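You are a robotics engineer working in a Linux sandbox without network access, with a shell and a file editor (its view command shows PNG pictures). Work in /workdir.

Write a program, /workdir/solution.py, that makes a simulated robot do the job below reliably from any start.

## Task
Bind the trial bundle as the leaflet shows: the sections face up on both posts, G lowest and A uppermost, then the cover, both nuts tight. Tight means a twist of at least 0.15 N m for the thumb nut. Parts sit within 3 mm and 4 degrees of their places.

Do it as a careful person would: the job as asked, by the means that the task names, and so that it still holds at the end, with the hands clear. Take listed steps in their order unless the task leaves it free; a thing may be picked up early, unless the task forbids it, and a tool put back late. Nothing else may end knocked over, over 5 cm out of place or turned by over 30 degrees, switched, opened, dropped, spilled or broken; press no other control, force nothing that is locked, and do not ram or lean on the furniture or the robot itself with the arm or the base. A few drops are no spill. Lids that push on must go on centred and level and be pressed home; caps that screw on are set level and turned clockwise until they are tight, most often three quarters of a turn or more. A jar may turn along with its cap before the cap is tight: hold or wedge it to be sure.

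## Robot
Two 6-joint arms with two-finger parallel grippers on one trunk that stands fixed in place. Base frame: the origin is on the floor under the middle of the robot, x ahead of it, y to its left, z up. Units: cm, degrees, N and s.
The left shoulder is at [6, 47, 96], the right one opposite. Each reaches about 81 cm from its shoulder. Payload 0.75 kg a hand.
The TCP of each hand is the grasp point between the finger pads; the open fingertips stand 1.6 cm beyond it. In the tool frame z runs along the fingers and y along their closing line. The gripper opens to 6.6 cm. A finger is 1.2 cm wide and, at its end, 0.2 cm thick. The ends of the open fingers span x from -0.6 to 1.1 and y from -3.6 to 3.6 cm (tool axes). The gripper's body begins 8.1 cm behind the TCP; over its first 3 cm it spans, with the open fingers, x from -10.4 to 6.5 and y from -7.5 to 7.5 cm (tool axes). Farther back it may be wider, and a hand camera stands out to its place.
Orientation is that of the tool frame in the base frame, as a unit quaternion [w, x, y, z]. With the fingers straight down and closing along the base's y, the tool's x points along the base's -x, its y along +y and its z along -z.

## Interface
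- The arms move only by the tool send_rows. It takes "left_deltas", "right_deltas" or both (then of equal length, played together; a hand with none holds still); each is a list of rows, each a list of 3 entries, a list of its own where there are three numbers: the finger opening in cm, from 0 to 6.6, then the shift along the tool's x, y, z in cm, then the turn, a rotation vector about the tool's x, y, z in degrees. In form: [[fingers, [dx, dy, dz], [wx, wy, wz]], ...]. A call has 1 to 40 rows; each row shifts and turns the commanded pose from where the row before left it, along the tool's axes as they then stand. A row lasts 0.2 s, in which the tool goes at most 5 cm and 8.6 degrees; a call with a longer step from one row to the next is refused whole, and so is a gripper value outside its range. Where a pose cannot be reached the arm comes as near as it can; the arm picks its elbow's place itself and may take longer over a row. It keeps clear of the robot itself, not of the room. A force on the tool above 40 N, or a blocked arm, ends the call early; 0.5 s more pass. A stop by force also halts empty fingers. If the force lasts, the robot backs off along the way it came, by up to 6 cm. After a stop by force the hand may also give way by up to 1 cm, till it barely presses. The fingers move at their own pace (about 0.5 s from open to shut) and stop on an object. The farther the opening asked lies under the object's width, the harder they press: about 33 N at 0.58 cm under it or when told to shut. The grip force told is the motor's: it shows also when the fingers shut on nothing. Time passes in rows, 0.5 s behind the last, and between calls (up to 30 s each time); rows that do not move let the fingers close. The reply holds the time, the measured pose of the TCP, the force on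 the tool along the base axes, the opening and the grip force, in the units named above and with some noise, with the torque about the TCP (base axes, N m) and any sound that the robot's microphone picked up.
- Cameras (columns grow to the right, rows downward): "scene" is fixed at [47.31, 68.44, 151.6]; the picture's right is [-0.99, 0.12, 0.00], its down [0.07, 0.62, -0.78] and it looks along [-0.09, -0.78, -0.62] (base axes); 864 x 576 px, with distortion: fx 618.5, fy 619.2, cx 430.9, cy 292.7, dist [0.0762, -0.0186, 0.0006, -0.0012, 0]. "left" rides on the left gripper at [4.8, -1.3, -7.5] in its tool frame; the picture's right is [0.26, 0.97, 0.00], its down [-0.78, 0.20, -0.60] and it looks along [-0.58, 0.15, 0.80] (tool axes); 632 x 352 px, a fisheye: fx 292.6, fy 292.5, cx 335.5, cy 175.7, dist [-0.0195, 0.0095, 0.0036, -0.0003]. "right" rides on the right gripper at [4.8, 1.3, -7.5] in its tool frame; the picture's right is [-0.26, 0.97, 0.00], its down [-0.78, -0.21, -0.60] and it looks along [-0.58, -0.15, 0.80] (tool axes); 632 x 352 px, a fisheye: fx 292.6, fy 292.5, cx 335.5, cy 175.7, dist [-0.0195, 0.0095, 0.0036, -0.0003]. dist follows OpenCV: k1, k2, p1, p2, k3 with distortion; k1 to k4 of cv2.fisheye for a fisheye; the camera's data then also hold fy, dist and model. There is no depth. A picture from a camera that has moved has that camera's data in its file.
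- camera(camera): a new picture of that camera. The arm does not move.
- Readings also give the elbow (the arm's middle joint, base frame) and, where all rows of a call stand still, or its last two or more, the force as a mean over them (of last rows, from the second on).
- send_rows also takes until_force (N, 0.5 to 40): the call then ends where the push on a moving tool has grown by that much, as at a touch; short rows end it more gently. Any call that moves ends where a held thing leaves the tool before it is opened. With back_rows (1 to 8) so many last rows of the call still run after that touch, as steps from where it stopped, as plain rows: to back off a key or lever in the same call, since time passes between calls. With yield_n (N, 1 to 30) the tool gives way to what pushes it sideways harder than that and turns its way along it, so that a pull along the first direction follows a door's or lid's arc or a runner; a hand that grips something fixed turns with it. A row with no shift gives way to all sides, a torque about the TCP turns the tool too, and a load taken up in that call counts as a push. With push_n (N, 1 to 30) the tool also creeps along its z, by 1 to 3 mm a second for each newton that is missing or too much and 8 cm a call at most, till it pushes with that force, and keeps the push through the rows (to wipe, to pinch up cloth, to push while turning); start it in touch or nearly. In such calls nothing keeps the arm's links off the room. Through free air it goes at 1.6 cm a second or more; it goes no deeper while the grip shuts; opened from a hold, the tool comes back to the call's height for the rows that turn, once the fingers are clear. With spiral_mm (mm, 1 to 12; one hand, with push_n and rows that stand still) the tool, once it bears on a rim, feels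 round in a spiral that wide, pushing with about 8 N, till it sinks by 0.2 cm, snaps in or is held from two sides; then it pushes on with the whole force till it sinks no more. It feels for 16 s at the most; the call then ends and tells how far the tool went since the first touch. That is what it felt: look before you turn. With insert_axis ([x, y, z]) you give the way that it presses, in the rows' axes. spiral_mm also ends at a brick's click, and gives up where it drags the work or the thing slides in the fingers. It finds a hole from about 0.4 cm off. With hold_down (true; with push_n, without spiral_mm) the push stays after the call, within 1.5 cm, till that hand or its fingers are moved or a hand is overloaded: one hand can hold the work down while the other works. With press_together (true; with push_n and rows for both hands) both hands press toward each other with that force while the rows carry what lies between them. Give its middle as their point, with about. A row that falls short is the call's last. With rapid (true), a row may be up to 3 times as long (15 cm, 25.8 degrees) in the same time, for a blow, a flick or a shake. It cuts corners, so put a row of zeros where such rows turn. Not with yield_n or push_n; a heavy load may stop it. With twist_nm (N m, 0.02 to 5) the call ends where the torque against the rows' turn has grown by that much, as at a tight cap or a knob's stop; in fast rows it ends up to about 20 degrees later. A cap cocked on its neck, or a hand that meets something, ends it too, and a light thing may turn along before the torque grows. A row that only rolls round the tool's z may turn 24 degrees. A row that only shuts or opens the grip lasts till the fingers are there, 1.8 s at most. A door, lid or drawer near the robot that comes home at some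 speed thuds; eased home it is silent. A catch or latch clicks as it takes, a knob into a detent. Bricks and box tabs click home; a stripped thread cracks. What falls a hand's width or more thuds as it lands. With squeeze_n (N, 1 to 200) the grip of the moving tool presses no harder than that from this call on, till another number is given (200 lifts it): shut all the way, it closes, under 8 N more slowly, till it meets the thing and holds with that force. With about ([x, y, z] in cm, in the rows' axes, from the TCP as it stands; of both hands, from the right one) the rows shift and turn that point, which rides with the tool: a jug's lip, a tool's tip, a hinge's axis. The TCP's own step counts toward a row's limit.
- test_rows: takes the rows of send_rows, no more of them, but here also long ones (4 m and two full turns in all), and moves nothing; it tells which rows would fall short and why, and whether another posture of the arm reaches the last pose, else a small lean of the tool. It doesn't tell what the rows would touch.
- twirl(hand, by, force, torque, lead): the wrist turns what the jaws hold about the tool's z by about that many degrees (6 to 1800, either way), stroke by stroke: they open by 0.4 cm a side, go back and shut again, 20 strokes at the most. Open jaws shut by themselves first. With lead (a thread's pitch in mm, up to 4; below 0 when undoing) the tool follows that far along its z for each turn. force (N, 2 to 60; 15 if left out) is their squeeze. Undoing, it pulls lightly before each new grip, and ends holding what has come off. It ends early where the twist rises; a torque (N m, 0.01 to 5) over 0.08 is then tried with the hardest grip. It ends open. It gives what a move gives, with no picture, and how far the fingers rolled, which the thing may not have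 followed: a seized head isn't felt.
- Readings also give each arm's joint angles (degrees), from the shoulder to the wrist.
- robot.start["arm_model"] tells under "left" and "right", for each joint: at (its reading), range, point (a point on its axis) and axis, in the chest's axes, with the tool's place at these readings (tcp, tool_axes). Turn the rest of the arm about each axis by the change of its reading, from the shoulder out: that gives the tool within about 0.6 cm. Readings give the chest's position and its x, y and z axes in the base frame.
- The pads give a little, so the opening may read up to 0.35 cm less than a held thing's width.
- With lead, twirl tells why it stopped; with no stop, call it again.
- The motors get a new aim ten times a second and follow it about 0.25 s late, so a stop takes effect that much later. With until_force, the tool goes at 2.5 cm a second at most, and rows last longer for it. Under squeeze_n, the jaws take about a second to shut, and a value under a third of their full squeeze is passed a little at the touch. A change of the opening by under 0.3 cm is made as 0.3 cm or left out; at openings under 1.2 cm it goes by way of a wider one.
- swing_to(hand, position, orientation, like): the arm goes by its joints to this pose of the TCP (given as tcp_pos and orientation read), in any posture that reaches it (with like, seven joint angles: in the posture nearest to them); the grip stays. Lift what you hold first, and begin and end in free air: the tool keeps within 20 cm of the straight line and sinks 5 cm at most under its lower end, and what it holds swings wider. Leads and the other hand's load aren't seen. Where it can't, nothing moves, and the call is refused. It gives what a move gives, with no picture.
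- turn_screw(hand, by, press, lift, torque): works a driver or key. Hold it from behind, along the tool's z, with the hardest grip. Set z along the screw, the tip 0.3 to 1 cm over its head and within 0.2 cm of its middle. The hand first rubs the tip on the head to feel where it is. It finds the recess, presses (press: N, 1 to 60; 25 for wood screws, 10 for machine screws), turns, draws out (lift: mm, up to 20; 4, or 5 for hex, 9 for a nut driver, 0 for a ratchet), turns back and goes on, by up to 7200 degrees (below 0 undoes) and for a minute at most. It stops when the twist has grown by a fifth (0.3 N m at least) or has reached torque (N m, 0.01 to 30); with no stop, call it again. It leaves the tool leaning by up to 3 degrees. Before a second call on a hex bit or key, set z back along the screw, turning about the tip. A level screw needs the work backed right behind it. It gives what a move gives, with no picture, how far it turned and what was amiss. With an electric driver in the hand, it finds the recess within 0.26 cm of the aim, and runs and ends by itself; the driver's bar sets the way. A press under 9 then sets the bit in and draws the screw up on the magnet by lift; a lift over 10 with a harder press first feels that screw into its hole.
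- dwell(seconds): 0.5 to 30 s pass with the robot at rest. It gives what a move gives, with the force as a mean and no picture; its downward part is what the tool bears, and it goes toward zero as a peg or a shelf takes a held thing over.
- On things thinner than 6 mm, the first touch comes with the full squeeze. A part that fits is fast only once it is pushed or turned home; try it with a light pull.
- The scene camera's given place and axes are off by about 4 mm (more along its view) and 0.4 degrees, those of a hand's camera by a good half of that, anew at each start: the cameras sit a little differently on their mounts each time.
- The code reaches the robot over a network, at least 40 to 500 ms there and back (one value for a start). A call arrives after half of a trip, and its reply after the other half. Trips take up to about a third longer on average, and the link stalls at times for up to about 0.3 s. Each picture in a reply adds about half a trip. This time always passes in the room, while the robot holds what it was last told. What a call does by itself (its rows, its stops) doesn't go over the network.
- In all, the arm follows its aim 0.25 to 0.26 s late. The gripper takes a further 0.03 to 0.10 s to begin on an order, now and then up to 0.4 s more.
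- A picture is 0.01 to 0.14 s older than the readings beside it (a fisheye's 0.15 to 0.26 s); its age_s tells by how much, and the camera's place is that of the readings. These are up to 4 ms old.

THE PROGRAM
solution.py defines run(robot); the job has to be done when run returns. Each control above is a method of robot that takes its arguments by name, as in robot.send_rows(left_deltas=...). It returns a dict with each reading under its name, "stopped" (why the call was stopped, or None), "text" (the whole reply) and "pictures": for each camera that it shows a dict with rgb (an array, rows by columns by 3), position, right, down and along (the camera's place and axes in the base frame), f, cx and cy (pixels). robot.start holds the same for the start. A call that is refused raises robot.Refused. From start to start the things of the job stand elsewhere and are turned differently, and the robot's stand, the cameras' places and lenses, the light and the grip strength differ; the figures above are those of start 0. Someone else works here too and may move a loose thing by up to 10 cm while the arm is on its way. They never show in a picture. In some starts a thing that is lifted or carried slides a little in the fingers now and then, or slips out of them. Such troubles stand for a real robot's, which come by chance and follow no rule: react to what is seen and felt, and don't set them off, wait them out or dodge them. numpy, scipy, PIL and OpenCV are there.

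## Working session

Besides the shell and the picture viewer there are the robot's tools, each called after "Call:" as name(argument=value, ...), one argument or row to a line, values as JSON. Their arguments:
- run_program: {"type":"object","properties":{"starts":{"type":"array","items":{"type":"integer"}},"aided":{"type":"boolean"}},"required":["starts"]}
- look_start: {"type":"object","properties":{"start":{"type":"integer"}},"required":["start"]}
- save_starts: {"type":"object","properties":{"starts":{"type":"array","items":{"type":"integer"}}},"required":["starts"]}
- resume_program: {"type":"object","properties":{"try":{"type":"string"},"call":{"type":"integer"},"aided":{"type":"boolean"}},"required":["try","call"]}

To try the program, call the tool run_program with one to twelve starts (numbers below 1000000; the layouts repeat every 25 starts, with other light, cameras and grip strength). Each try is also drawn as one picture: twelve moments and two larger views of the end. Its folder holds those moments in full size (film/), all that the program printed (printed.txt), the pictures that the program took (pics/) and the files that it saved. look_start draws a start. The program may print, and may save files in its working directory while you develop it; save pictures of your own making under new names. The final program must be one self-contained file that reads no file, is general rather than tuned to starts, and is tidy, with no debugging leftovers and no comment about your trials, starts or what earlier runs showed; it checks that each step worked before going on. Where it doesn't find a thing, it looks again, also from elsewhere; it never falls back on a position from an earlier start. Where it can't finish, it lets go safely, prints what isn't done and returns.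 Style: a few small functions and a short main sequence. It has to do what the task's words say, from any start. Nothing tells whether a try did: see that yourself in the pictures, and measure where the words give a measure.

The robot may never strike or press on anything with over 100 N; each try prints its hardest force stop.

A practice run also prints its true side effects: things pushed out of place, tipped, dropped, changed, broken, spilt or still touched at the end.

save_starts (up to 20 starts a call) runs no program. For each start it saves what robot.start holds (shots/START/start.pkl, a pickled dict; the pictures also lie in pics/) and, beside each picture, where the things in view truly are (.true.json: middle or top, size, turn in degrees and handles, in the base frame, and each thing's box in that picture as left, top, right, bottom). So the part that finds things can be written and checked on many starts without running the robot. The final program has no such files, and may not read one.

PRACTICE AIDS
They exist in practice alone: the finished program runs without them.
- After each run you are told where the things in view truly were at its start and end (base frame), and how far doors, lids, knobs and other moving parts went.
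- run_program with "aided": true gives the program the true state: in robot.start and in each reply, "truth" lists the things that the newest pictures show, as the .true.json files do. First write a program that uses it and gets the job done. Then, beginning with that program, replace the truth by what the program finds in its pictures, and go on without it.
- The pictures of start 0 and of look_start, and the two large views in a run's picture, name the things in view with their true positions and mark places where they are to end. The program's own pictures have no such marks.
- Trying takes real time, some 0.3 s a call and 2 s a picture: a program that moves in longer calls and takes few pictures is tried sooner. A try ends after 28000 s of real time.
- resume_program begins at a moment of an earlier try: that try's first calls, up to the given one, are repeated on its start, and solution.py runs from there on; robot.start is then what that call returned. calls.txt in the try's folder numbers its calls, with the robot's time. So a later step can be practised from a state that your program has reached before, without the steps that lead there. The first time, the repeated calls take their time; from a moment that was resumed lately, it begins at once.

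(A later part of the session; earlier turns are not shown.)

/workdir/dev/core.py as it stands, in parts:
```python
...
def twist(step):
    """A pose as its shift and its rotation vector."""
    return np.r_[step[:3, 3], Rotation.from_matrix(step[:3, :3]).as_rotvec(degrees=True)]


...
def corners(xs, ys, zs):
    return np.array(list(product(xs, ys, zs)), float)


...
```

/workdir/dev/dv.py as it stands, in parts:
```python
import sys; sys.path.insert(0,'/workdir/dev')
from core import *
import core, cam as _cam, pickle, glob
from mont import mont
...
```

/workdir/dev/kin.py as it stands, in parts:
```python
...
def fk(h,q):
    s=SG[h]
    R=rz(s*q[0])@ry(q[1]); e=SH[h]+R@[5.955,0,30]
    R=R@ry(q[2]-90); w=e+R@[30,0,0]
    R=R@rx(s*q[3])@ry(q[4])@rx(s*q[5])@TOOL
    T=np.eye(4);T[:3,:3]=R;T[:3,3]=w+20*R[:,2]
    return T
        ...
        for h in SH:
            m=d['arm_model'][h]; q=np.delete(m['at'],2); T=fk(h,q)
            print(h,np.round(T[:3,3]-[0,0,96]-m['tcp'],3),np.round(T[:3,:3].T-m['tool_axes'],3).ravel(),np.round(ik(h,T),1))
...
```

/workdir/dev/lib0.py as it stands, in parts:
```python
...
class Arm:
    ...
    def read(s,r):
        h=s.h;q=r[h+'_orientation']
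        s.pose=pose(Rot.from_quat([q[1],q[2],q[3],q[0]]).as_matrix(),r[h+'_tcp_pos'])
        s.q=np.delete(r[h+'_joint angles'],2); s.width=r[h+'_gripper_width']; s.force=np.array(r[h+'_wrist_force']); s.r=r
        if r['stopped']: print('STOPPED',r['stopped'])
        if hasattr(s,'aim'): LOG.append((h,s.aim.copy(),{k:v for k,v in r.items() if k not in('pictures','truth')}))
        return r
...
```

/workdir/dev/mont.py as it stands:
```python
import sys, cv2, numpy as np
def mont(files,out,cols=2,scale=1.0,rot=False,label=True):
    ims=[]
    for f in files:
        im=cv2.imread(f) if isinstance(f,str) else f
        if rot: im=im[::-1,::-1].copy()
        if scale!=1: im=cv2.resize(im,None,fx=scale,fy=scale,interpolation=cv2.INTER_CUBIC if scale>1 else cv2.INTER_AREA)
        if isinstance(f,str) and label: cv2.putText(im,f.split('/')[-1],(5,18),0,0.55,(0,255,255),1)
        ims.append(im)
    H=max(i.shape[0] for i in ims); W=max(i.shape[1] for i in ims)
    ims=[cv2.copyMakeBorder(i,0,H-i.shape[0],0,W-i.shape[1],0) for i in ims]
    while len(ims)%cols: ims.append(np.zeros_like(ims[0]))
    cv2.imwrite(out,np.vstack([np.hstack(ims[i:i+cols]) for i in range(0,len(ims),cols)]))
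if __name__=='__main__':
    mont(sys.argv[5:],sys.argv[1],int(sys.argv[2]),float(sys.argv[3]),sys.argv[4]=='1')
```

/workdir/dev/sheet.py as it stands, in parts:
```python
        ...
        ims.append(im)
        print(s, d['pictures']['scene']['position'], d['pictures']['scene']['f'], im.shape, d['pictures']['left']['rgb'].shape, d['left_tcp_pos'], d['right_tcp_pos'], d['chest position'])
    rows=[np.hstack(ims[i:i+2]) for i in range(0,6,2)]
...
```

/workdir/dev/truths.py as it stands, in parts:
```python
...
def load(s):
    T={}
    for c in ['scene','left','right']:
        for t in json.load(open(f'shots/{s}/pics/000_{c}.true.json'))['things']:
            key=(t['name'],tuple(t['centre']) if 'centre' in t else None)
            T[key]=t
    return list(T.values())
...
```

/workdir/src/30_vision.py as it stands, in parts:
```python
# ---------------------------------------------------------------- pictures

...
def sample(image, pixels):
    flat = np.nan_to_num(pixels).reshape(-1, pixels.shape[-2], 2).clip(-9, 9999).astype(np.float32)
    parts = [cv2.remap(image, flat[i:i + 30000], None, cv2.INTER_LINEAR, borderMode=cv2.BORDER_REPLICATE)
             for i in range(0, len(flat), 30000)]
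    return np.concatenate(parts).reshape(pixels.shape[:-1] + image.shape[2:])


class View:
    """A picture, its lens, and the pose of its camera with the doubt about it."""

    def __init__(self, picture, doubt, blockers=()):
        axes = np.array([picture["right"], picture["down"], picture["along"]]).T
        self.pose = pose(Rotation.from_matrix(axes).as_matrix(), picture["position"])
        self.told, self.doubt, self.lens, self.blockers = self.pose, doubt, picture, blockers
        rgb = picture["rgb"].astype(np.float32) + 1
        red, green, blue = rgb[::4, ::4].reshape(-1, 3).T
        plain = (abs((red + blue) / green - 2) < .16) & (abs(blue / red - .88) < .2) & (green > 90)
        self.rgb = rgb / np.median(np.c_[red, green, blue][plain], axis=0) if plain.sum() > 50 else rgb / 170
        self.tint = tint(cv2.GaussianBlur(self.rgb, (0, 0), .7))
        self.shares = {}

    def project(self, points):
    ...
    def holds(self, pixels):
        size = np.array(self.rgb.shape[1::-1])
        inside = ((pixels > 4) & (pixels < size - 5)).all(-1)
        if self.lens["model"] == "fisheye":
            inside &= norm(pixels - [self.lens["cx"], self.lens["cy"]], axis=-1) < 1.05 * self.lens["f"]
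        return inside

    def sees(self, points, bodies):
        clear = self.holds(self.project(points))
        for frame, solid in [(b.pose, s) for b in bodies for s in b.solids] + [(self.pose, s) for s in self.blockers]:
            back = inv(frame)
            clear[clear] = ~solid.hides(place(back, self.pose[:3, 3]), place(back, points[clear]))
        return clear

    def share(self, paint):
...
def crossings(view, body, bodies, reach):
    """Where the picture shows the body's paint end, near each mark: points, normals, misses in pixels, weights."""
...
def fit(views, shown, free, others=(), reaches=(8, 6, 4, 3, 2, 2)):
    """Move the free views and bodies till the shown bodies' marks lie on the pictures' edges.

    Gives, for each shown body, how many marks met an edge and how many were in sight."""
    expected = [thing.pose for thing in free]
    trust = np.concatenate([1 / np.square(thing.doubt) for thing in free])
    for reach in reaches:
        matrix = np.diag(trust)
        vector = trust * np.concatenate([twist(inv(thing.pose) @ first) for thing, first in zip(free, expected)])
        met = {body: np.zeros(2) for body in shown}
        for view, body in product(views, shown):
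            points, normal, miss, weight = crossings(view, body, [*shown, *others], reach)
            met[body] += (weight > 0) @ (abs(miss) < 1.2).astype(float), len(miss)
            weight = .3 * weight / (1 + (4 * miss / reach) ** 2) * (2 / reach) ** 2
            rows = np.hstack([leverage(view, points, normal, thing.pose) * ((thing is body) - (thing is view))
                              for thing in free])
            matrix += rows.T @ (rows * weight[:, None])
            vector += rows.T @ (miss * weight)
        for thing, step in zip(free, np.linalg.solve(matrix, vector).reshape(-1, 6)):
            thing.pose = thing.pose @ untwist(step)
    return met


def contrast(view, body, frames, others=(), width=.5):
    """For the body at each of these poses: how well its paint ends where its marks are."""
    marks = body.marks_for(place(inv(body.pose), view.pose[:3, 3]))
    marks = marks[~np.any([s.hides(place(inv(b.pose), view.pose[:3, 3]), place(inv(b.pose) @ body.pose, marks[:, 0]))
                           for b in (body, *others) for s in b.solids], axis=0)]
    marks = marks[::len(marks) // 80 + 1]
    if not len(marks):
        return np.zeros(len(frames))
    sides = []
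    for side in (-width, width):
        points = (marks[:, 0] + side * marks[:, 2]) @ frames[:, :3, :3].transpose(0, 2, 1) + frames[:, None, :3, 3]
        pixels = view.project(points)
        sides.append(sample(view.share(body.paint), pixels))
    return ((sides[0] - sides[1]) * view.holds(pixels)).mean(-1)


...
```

```bash
cd /workdir; cp dev/core.py dev/core_old.py; sed -i 's/^from core import \*/from core_old import */; s/^import core, /import /' dev/dv.py
cat > src/10_space.py <<'E'
# ---------------------------------------------------------------- poses (4 x 4, cm and degrees)

inv, norm = np.linalg.inv, np.linalg.norm
X, Y, Z = np.eye(3)


def pose(axes=np.eye(3), at=(0, 0, 0)):
    result = np.tile(np.eye(4), np.broadcast_shapes(np.shape(axes)[:-2], np.shape(at)[:-1]) + (1, 1))
    result[..., :3, :3], result[..., :3, 3] = axes, at
    return result


def shift(x=0., y=0., z=0.):
    return pose(at=np.stack(np.broadcast_arrays(x, y, z), -1))


def turn(x=0., y=0., z=0.):
    vector = np.stack(np.broadcast_arrays(x, y, z), -1).astype(float)
    axes = Rotation.from_rotvec(np.nan_to_num(vector).reshape(-1, 3), degrees=True).as_matrix()
    return pose(axes.reshape(vector.shape + (3,)))


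def twist(step):
    """A pose as its shift and its rotation vector."""
    return np.concatenate([step[..., :3, 3], Rotation.from_matrix(step[..., :3, :3]).as_rotvec(degrees=True)], -1)


def untwist(six):
    six = np.moveaxis(six, -1, 0)
    return shift(*six[:3]) @ turn(*six[3:])


def between(start, end, count):
    return start @ untwist(np.linspace(0, twist(inv(start) @ end), count + 1)[1:])


def place(frame, points):
    points = np.asarray(points, float)
    moved = points.reshape(-1, 3) @ frame[..., :3, :3].swapaxes(-1, -2) + frame[..., None, :3, 3]
    return moved.reshape(frame.shape[:-2] + points.shape)


def unit(vectors):
    return vectors / (norm(vectors, axis=-1, keepdims=True) + 1e-12)


def grid(*ranges):
    return np.stack(np.meshgrid(*ranges, indexing="ij"), -1).reshape(-1, len(ranges)).astype(float)


def spread(limit, step):
    return np.arange(-int(limit / step), int(limit / step) + 1) * step


class Solid:
    """The convex hull of some corners, with points along its edges."""

    def __init__(self, corners):
        self.planes = np.unique(ConvexHull(corners).equations.round(5), axis=0)
        on = abs(corners @ self.planes[:, :3].T + self.planes[:, 3]) < .01
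        self.points = np.concatenate([corners] + [
            np.linspace(corners[i], corners[j], 2 + int(norm(corners[i] - corners[j]) / 3))[1:-1]
            for i, j in combinations(range(len(corners)), 2) if (on[i] & on[j]).sum() > 1])

    def distance(self, points):
        return reduce(np.maximum, (points @ plane[:3] + plane[3] for plane in self.planes))

    def hides(self, eye, points):
        outside = self.planes[:, :3] @ eye + self.planes[:, 3] + .02
        rate = (points - eye) @ self.planes[:, :3].T + 1e-12
        cut = -outside / rate
        return np.where(rate < 0, cut, 0).max(-1).clip(0) < np.where(rate > 0, cut, 1).min(-1).clip(None, 1)


def box(xs, ys, zs):
    return Solid(grid(xs, ys, zs))


E
cat > src/00_head.py <<'E'
"""Bind the trial bundle: seven sections and the cover onto two posts, then both thumb nuts."""
from copy import copy
from functools import reduce
from itertools import combinations, permutations, product

import cv2
import numpy as np
from scipy.optimize import least_squares, linear_sum_assignment
from scipy.spatial import ConvexHull
from scipy.spatial.transform import Rotation

E
cat > src/20_things.py <<'E'
# ---------------------------------------------------------------- the things' shapes

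TABLE, BOARD = 74., 80.2  # heights of the table and of the back board's face
POSTS, POST_TOP = np.array([[0., -4., 0.], [0., 4., 0.]]), 5.25
NUT_RADIUS, NUT_HEIGHT = 1.15, 1.3
STACK = [  # from below: name, paint, thickness, place of the tab
    ("section G", "grey", .4, -9), ("section F", "pink", .6, -6), ("section E", "blue", .6, -3),
    ("section D", "green", .6, 0), ("section C", "yellow", .7, 3), ("section B", "orange", .4, 6),
    ("section A", "red", .5, 9), ("cover", "purple", .2, None)]


def edge(start, end, outward, facing=Z, beyond=(0, 0, 0), spacing=.4):
    """Marks along a line where paint ends. Each holds its point, the line's way, the way out of the paint,
    the painted face's normal and that of a face beyond which has the same paint."""
    start, end = np.array(start, float), np.array(end, float)
    count = max(1, int(norm(end - start) / spacing))
    points = start + (end - start) * (np.arange(count)[:, None] + .5) / count
    return np.array([[point, unit(end - start), outward, facing, beyond] for point in points])


def window(xs, ys):
    """Marks round a rectangle that is left out of the paint."""
    return np.concatenate([edge((x, ys[0] + .3, 0), (x, ys[1] - .3, 0), side * X) for x, side in zip(xs, (1, -1))] +
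                          [edge((xs[0] + .3, y, 0), (xs[1] - .3, y, 0), side * Y) for y, side in zip(ys, (1, -1))])


def ring(centre, radius, sign, count=12):
    ways = turn(z=np.arange(count) * 360 / count)[:, :3, 0]
    return np.array([[centre + radius * way, np.cross(Z, way), sign * way, Z, 0 * Z] for way in ways])


def box_edges(*spans):
    """Marks on the long edges of a painted box, once for either face that meets there."""
    axes, marks = np.eye(3), []
    for (i, j, k), a, b in product(permutations(range(3)), (0, 1), (0, 1)):
        start, end = np.zeros(3), np.zeros(3)
        start[[i, j, k]] = spans[i][a], spans[j][b], spans[k][0]
        end[[i, j, k]] = spans[i][a], spans[j][b], spans[k][1]
        if norm(end - start) > .5:
            marks.append(edge(start, end, (2 * a - 1) * axes[i], (2 * b - 1) * axes[j], (2 * a - 1) * axes[i]))
    return np.concatenate(marks)


class Body:
    """A rigid thing: its solids, its paint and the marks where that ends, its pose and the doubt about it."""

    def __init__(self, solids, frame=np.eye(4), paint=None, marks=np.zeros((0, 5, 3))):
        self.solids, self.pose, self.paint, self.marks, self.doubt = solids, frame, paint, marks, np.ones(6)

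    def marks_for(self, eye):
        """The marks that show from a point given in the body's frame."""
        sight = unit(eye - self.marks[:, 0])
        return self.marks[((sight * self.marks[:, 3]).sum(-1) > .08) & ((sight * self.marks[:, 4]).sum(-1) <= .08)]


class Plate(Body):
    """A section or a board. The origin is on its face between the holes; x runs from the tab edge to the holes."""

    def __init__(self, name, paint, thickness, tab, label=True):
        self.name, self.thickness = name, thickness
        self.front, self.back, side, sheet = (-13.9, 1.5, 10.8, .2) if tab is None else (-13.6, 1.2, 10.5, .08)
        spans = (self.front, self.back), (-side, side)
        solids, marks = [box(*spans, (-thickness, 0))], [box_edges(*spans, (-sheet, 0))]
        if tab is not None:
            solids.append(box((self.front - 1.4, self.front + .1), (tab - 1.5, tab + 1.5), (-sheet - .1, .1)))
        if label:
            marks += [window((-11, -5) if tab is None else (-10.72, -5.71), (-7, 7))]
            marks += [ring(hole, .32, -1) for hole in POSTS]
        super().__init__(solids, paint=paint, marks=np.concatenate(marks))


class Round(Body):
    """Upright brass cylinders, known by their outline against whatever lies behind them."""

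    def __init__(self, centres, radius, bottom, top):
        self.centres, self.radius, self.bottom, self.top = centres, radius, bottom, top
        rim = ring(0, .9 * radius, 1, 6)[:, 0]
        super().__init__([Solid(np.r_[centre + rim + bottom * Z, centre + rim + top * Z]) for centre in centres])

    def marks_for(self, eye):
        marks = []
        for centre in self.centres:
            side = unit(np.cross(Z, eye - centre))
            for way in side, -side:
                foot = centre + self.radius * way
                marks.append(edge(foot + self.bottom * Z, foot + self.top * Z, way, spacing=.2))
            for height in self.bottom, self.top:
                rim = ring(centre + height * Z, self.radius, 1, 12 + int(20 * self.radius))
                near = ((eye - rim[:, 0]) * rim[:, 2]).sum(-1) > 0
                marks.append(rim[near != ((eye[2] > height) == (height == self.top))])
        return np.concatenate(marks)


def wooden_jig():
    """The jig's platform, lip and fences. The origin is between the posts, on the back board."""
    spans = [((-14.39, 2.36), (-11.67, 11.67), (-1.48, -.28)), ((-14.42, -14.), (-11.2, 11.2), (-.28, .05)),
             ((1.63, 2.35), (-11.68, 11.68), (-.28, .7)), ((-6.13, 1.63), (10.93, 11.68), (-.28, .7)),
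             ((-6.13, 1.63), (-11.68, -10.93), (-.28, .7))]
    return Body([box(*span) for span in spans], paint="wood", marks=np.concatenate([box_edges(*s) for s in spans]))


E
python - <<'E'
import re
s=open('/workdir/src/30_vision.py').read()
a=s.index('def contrast(')
s=s[:a]+'''def contrast(view, body, frames, others=(), width=.5):
    """For the body at each of these poses near its own: how well its paint ends where its marks are."""
    marks = body.marks_for(place(inv(body.pose), view.pose[:3, 3]))
    marks = marks[view.clear(place(body.pose, marks[:, 0]), [body, *others])]
    marks = marks[::len(marks) // 60 + 1]
    if not len(marks):
        return np.zeros(len(frames))
    inner, outer = (view.project(place(frames, marks[:, 0] + side * marks[:, 2])) for side in (-width, width))
    share = view.share(body.paint)
    return ((sample(share, inner) - sample(share, outer)) * view.holds(outer)).mean(-1)


'''
s=s.replace('''    def sees(self, points, bodies):
        clear = self.holds(self.project(points))
        for frame, solid in [(b.pose, s) for b in bodies for s in b.solids] + [(self.pose, s) for s in self.blockers]:
            back = inv(frame)
            clear[clear] = ~solid.hides(place(back, self.pose[:3, 3]), place(back, points[clear]))
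        return clear
''','''    def clear(self, points, bodies):
        """Which points neither these bodies nor the camera's own fingers hide."""
        clear = np.ones(len(points), bool)
        for body in [*bodies, Body(self.fingers, self.pose)]:
            back = inv(body.pose)
            eye, local = place(back, self.pose[:3, 3]), place(back, points)
            for solid in body.solids:
                clear[clear] = ~solid.hides(eye, local[clear])
        return clear

    def sees(self, points, bodies):
        return self.holds(self.project(points)) & self.clear(points, bodies)
''')
s=s.replace('doubt, blockers=()','doubt, fingers=()').replace('self.lens, self.blockers = self.pose, doubt, picture, blockers','self.lens, self.fingers = self.pose, doubt, picture, fingers')
s=s.replace('''        for thing, step in zip(free, np.linalg.solve(matrix, vector).reshape(-1, 6)):
            thing.pose = thing.pose @ untwist(step)
''','''        covariance = inv(matrix)
        for i, (thing, step) in enumerate(zip(free, (covariance @ vector).reshape(-1, 6))):
            thing.pose, thing.scatter = thing.pose @ untwist(step), covariance[6 * i:6 * i + 6, 6 * i:6 * i + 6]
''')
open('/workdir/src/30_vision.py','w').write(s)
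E
cat > src/40_arm.py <<'E'
# ---------------------------------------------------------------- the arms

UPPER_ARM, FOREARM, HAND = (5.955, 30.), 30., 20.
LOWEST, HIGHEST = np.array([-120, -70, 16, -171, 12, -171]), np.array([120, 67, 165, 171, 116, 171])
# How far friction and sag leave each joint from its aim, going down and going up.
LAG = np.array([[.17, 2.3, .8, .17, .2, .2], [-.2, .12, -.25, -.15, -.3, -.15]])
# The doubt about each joint's zero, about the shoulder's pose and about the camera's mount.
ARM_DOUBT = np.array([2.5, 1.5, 1.5, 4, 2, 3, .6, .6, .15, .1, .1, .4, .2, .2, .2, .25, .25, .25])
FINGER = np.concatenate([grid((-.6, .9), (0, .3), [1.6]), grid((-1.2, 1.75), (0, 2.9), [-2.6]),
                         grid((-1.8, 2.1), (0, 3.6), [-4.2]), grid((-2, 2.3), (0, 3.6), [-8.1])])
LINKS = [[box((-2.5, 8), (-3.5, 3.5), (8, 33))], [box((0, 32), (-3.2, 3.2), (-3, 3))],
         [box((-2.5, 2.5), (-6, 6), (-11, -8.1)), box((-3.5, 3.5), (-3.5, 3.5), (-20, -11)),
          box((-10.4, -3), (-2.8, 2.8), (-14, -8.1)), box((3, 6.5), (-3, 3), (-11, -6.5))]]


class Unfinished(Exception):
    """A step that can't be done."""


def links(base, side, joints):
    """The poses of the upper arm, the forearm and the tool."""
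    waist, shoulder, elbow, roll, bend, spin = np.moveaxis(joints, -1, 0)
    upper = base @ turn(z=side * waist) @ turn(y=shoulder)
    fore = upper @ shift(UPPER_ARM[0], 0, UPPER_ARM[1]) @ turn(y=elbow - 90) @ turn(x=side * roll)
    return upper, fore, fore @ shift(FOREARM) @ turn(y=bend + 90) @ turn(z=side * spin) @ shift(z=HAND)


def joints_for(base, side, tools):
    """The joints that give these tool poses; out of reach the elbow comes out straight."""
    tools = inv(base) @ tools
    x, y, z = np.moveaxis(tools[..., :3, 3] - HAND * tools[..., :3, 2], -1, 0)
    upper, crook = np.hypot(*UPPER_ARM), np.arctan2(*UPPER_ARM)
    reach = norm([x, y, z], axis=0)
    at_shoulder = np.arccos(np.clip((upper ** 2 + reach ** 2 - FOREARM ** 2) / (2 * upper * reach), -1, 1))
    at_elbow = np.arccos(np.clip((reach ** 2 - upper ** 2 - FOREARM ** 2) / (2 * upper * FOREARM), -1, 1))
    waist, shoulder, elbow = np.degrees([np.arctan2(y, x), np.arctan2(np.hypot(x, y), z) - at_shoulder - crook,
                                         at_elbow + crook])
    rest = inv(turn(z=waist) @ turn(y=shoulder + elbow - 90)) @ tools @ turn(y=-90)
    roll, bend, spin = np.degrees([np.arctan2(rest[..., 1, 0], -rest[..., 2, 0]), np.arccos(rest[..., 0, 0].clip(-1, 1)),
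                                   np.arctan2(rest[..., 0, 1], rest[..., 0, 2])])
    return np.stack([side * waist, shoulder, elbow, side * roll, bend, side * spin], -1)


class Arm:
    """One arm. Its joints and its tool pose are the true ones, as far as its camera has shown the readings' errors."""

    def __init__(self, robot, hand):
        self.robot, self.hand, self.side = robot, hand, 1 if hand == "right" else -1
        model, chest = robot.start["arm_model"][hand], np.round(robot.start["chest position"], 1)
        self.shoulder = shift(*(chest + model["point"][1]))
        self.lens = View(robot.start["pictures"][hand], None)
        self.mount = inv(links(self.shoulder, self.side, np.delete(model["at"], 2))[2]) @ self.lens.pose
        self.errors, self.sightings, self.lag = np.zeros(18), [], LAG.copy()
        self.held, self.in_hand, self.opening = None, np.eye(4), 6.6
        self.take_in(robot.start)
        self.aim = self.told

    def take_in(self, reply):
        w, *xyz = reply[self.hand + "_orientation"]
        self.told = pose(Rotation.from_quat([*xyz, w]).as_matrix(), reply[self.hand + "_tcp_pos"])
        self.width, self.reply = reply[self.hand + "_gripper_width"], reply
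        if self.held:
            self.held.pose = self.tool @ self.in_hand

    @property
    def joints(self):
        return joints_for(self.shoulder, self.side, self.told) + self.errors[:6]

    @property
    def tool(self):
        return self.links(self.joints)[2]

    def links(self, joints):
        return links(self.shoulder @ untwist(self.errors[6:12]), self.side, joints)

    def solve(self, tools):
        return joints_for(self.shoulder @ untwist(self.errors[6:12]), self.side, tools)

    def strain(self, joints):
        """A cost that grows toward the joints' limits and is infinite beyond them."""
        room = np.minimum(joints - self.errors[:6] - LOWEST, HIGHEST - joints + self.errors[:6])
        return np.where(room > 0, np.exp(-room.clip(0) / 8), np.inf).sum(-1)

    def camera(self, read, errors):
        tool = links(self.shoulder @ untwist(errors[6:12]), self.side, read + errors[:6])[2]
        return tool @ self.mount @ untwist(errors[12:])

    def fingers(self, width):
        return [FINGER * [1, sign, 1] + sign * width / 2 * Y for sign in (-1, 1)]

    def bodies(self):
        upper, fore, tool = self.links(self.joints)
        return [Body(LINKS[0], upper), Body(LINKS[1], fore),
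                Body(LINKS[2] + [Solid(finger) for finger in self.fingers(self.width)], tool)]

    def look(self):
        """A new picture from the hand's camera, at the pose where that is believed to be."""
        self.take_in(self.robot.dwell(seconds=.5))
        fingers = [Solid(place(inv(self.mount), finger)) for finger in self.fingers(self.width)]
        view = View(self.robot.camera(camera=self.hand)["pictures"][self.hand], np.full(6, 1.5), fingers)
        view.read = joints_for(self.shoulder, self.side, view.pose @ inv(self.mount))
        view.pose = self.camera(view.read, self.errors)
        return view

    def calibrate(self, view):
        """Fit the readings' errors to all pictures whose true pose was found."""
        scatter = view.scatter + np.diag(np.repeat([.06, .12], 3) ** 2)
        self.sightings.append((view.read, inv(view.pose), inv(np.linalg.cholesky(scatter))))
        read, back, weight = map(np.array, zip(*self.sightings))

        def misses(errors):
            miss = weight @ twist(back @ self.camera(read, errors))[..., None]
            return np.r_[miss.ravel(), errors / ARM_DOUBT]

        self.errors = least_squares(misses, self.errors, loss="soft_l1", f_scale=2, max_nfev=12).x

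    def resume(self):
        """Make the commanded pose known, at the start and after a call that moved by itself."""
        self.aim = links(self.shoulder, self.side, self.joints - self.errors[:6] - self.lag.mean(0))[2]
        x, y, z, w = Rotation.from_matrix(self.aim[:3, :3]).as_quat().tolist()
        self.take_in(self.robot.swing_to(hand=self.hand, position=self.aim[:3, 3].tolist(), orientation=[w, x, y, z]))

    def send(self, steps, **options):
        for first in range(0, len(steps), 40):
            rows = [[float(self.opening), step[:3].tolist(), step[3:].tolist()] for step in steps[first:first + 40]]
            self.take_in(self.robot.send_rows(**{self.hand + "_deltas": rows}, **options))
            if self.reply["stopped"]:
                self.resume()
                return False
        return True

    def grip(self, opening, squeeze=200):
        self.opening = opening
        self.send(np.zeros((2, 6)), squeeze_n=squeeze)

    def follow(self, path, pace=1., free=True):
        """Drive the joints through a path, each aimed past its goal by its lag. Free moves refine the lags."""
        path = np.vstack([self.joints, path])
        fine = np.vstack([path[:1]] + [np.linspace(a, b, 2 + int(abs(b - a).max() / 2))[1:] for a, b in zip(path, path[1:])])
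        tools = self.links(fine)[2]
        steps = twist(inv(tools[:-1]) @ tools[1:])
        clock = np.r_[0, np.maximum(norm(steps[:, :3], axis=1) / 3.5, norm(steps[:, 3:], axis=1) / 6.5).cumsum() / pace]
        ticks = np.linspace(0, clock[-1], 2 + int(clock[-1]))
        marks = np.array([np.interp(ticks, clock, column) for column in fine.T]).T
        way, steps = np.zeros(6), []
        for before, mark in zip(marks, marks[1:]):
            way = (way + (mark - before) / .1).clip(-1, 1)
            lag = (self.lag * [1 - way, 1 + way]).sum(0) / 2
            aim = links(self.shoulder, self.side, mark - self.errors[:6] - lag)[2]
            step = twist(inv(self.aim) @ aim)
            poses = np.r_[[self.aim], between(self.aim, aim, 1 + int(max(norm(step[:3]) / 4.9, norm(step[3:]) / 8.5)))]
            steps.extend(twist(inv(poses[:-1]) @ poses[1:]))
            self.aim = aim
        went = self.send(steps)
        if went and free:
            self.lag += .6 * (self.joints - path[-1]).clip(-1, 1) * [way == -1, way == 1]
            self.lag = self.lag.clip(LAG - 1.2, LAG + 1.2)
        return went

    def glide(self, tool, pace=.5, free=True):
        """Move the tool straight to a pose."""
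        step = twist(inv(self.tool) @ tool)
        path = self.solve(between(self.tool, tool, 1 + int(norm(step[:3]) + norm(step[3:]) / 3)))
        return self.follow(path, pace, free)

    def settle(self, tool, tolerance=.1, point=(0, 0, 0), tries=4):
        for _ in range(tries):
            if norm(place(self.tool, point) - place(tool, point)) > tolerance:
                self.glide(tool)


E
cat > dev/build.sh <<'E'
#!/bin/bash
cd /workdir && cat src/[0-9]*.py > dev/core.py
E
dev/build.sh
cat > dev/d2.py <<'E'
import sys; sys.path.insert(0,'/workdir/dev')
from core import *
import core, pickle, glob
from cam import loadpic
from mont import mont
np.set_printoptions(precision=2,suppress=True,linewidth=200)
def overlay(view,shown,others=(),scale=2,reach=2,crop=None,wire=(),gamma=1):
    im=cv2.resize(view.lens['rgb'][:,:,::-1],None,fx=scale,fy=scale,interpolation=cv2.INTER_CUBIC)
    if gamma!=1: im=(255*(im/255)**gamma).astype(np.uint8)
    for b in shown:
        pts,n,miss,w=crossings(view,b,[*shown,*others],reach)
        if not len(pts): continue
        px=view.project(pts)
        for p,nn,m,ww in zip(px,n,miss,w):
            c=(0,255,0) if ww>0 and abs(m)<1.2 else (0,0,255)
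            cv2.circle(im,tuple(np.round(((p+.5)*scale-.5)*16).astype(int)),14,c,-1,cv2.LINE_AA,4)
    for b in wire:
        for s in b.solids:
            px=(view.project(place(b.pose,s.points))+.5)*scale-.5
            cv2.polylines(im,[cv2.convexHull(px.astype(np.int32))],True,(255,255,0),1)
    if crop is not None:
        c=((view.project(np.array([crop[0]]))[0])*scale).astype(int); h=crop[1]
        im=cv2.copyMakeBorder(im,h,h,h,h,0); c=np.clip(c,0,np.array(im.shape[1::-1])-2*h); im=im[c[1]:c[1]+2*h,c[0]:c[0]+2*h]
    return im
class Fake:
    def __init__(s,n): s.start=pickle.load(open(f'/workdir/shots/{n}/start.pkl','rb'))
E
cat > dev/t1.py <<'E'
from d2 import *
import kin
ims=[]
for n in (0,5,18,20):
    r=Fake(n); v=View(r.start['pictures']['scene'],1)
    for h in('left','right'):
        A=Arm(r,h); q=A.joints
        if n==0: print(q,np.delete(r.start[h+'_joint angles'],2),twist(inv(A.tool)@A.told),twist(A.mount)); qq=np.array([20,30,70,-100,50,120.]); print(abs(A.links(qq)[2]-kin.fk(h,qq)).max(),A.solve(kin.fk(h,qq)))
        if h=='left' or n==18: ims.append(overlay(v,[],wire=A.bodies(),scale=2,crop=(A.tool[:3,3]+[0,0,9],260),gamma=.55))
mont(ims,'/workdir/view/a.png',3)
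E
python dev/t1.py
```

```text
[34.47  3.52 90.19  0.14 86.9  34.46] [34.6  3.6 90.2  0.1 86.9 34.5] [-0.  0.  0.  0. -0.  0.] [  4.84  -1.44  -7.57 -31.13 -24.04  72.37]
1.4210854715202004e-14 [  20.   30.   70. -100.   50.  120.]
[-36.17   2.44  88.2   -0.16  91.52 -36.17] [-36.2   2.4  88.3  -0.1  91.4 -36.2] [-0.  0. -0.  0. -0. -0.] [  4.72   1.34  -7.54 -25.67 -33.46 100.84]
1.4210854715202004e-14 [  20.   30.   70. -100.   50.  120.]
```

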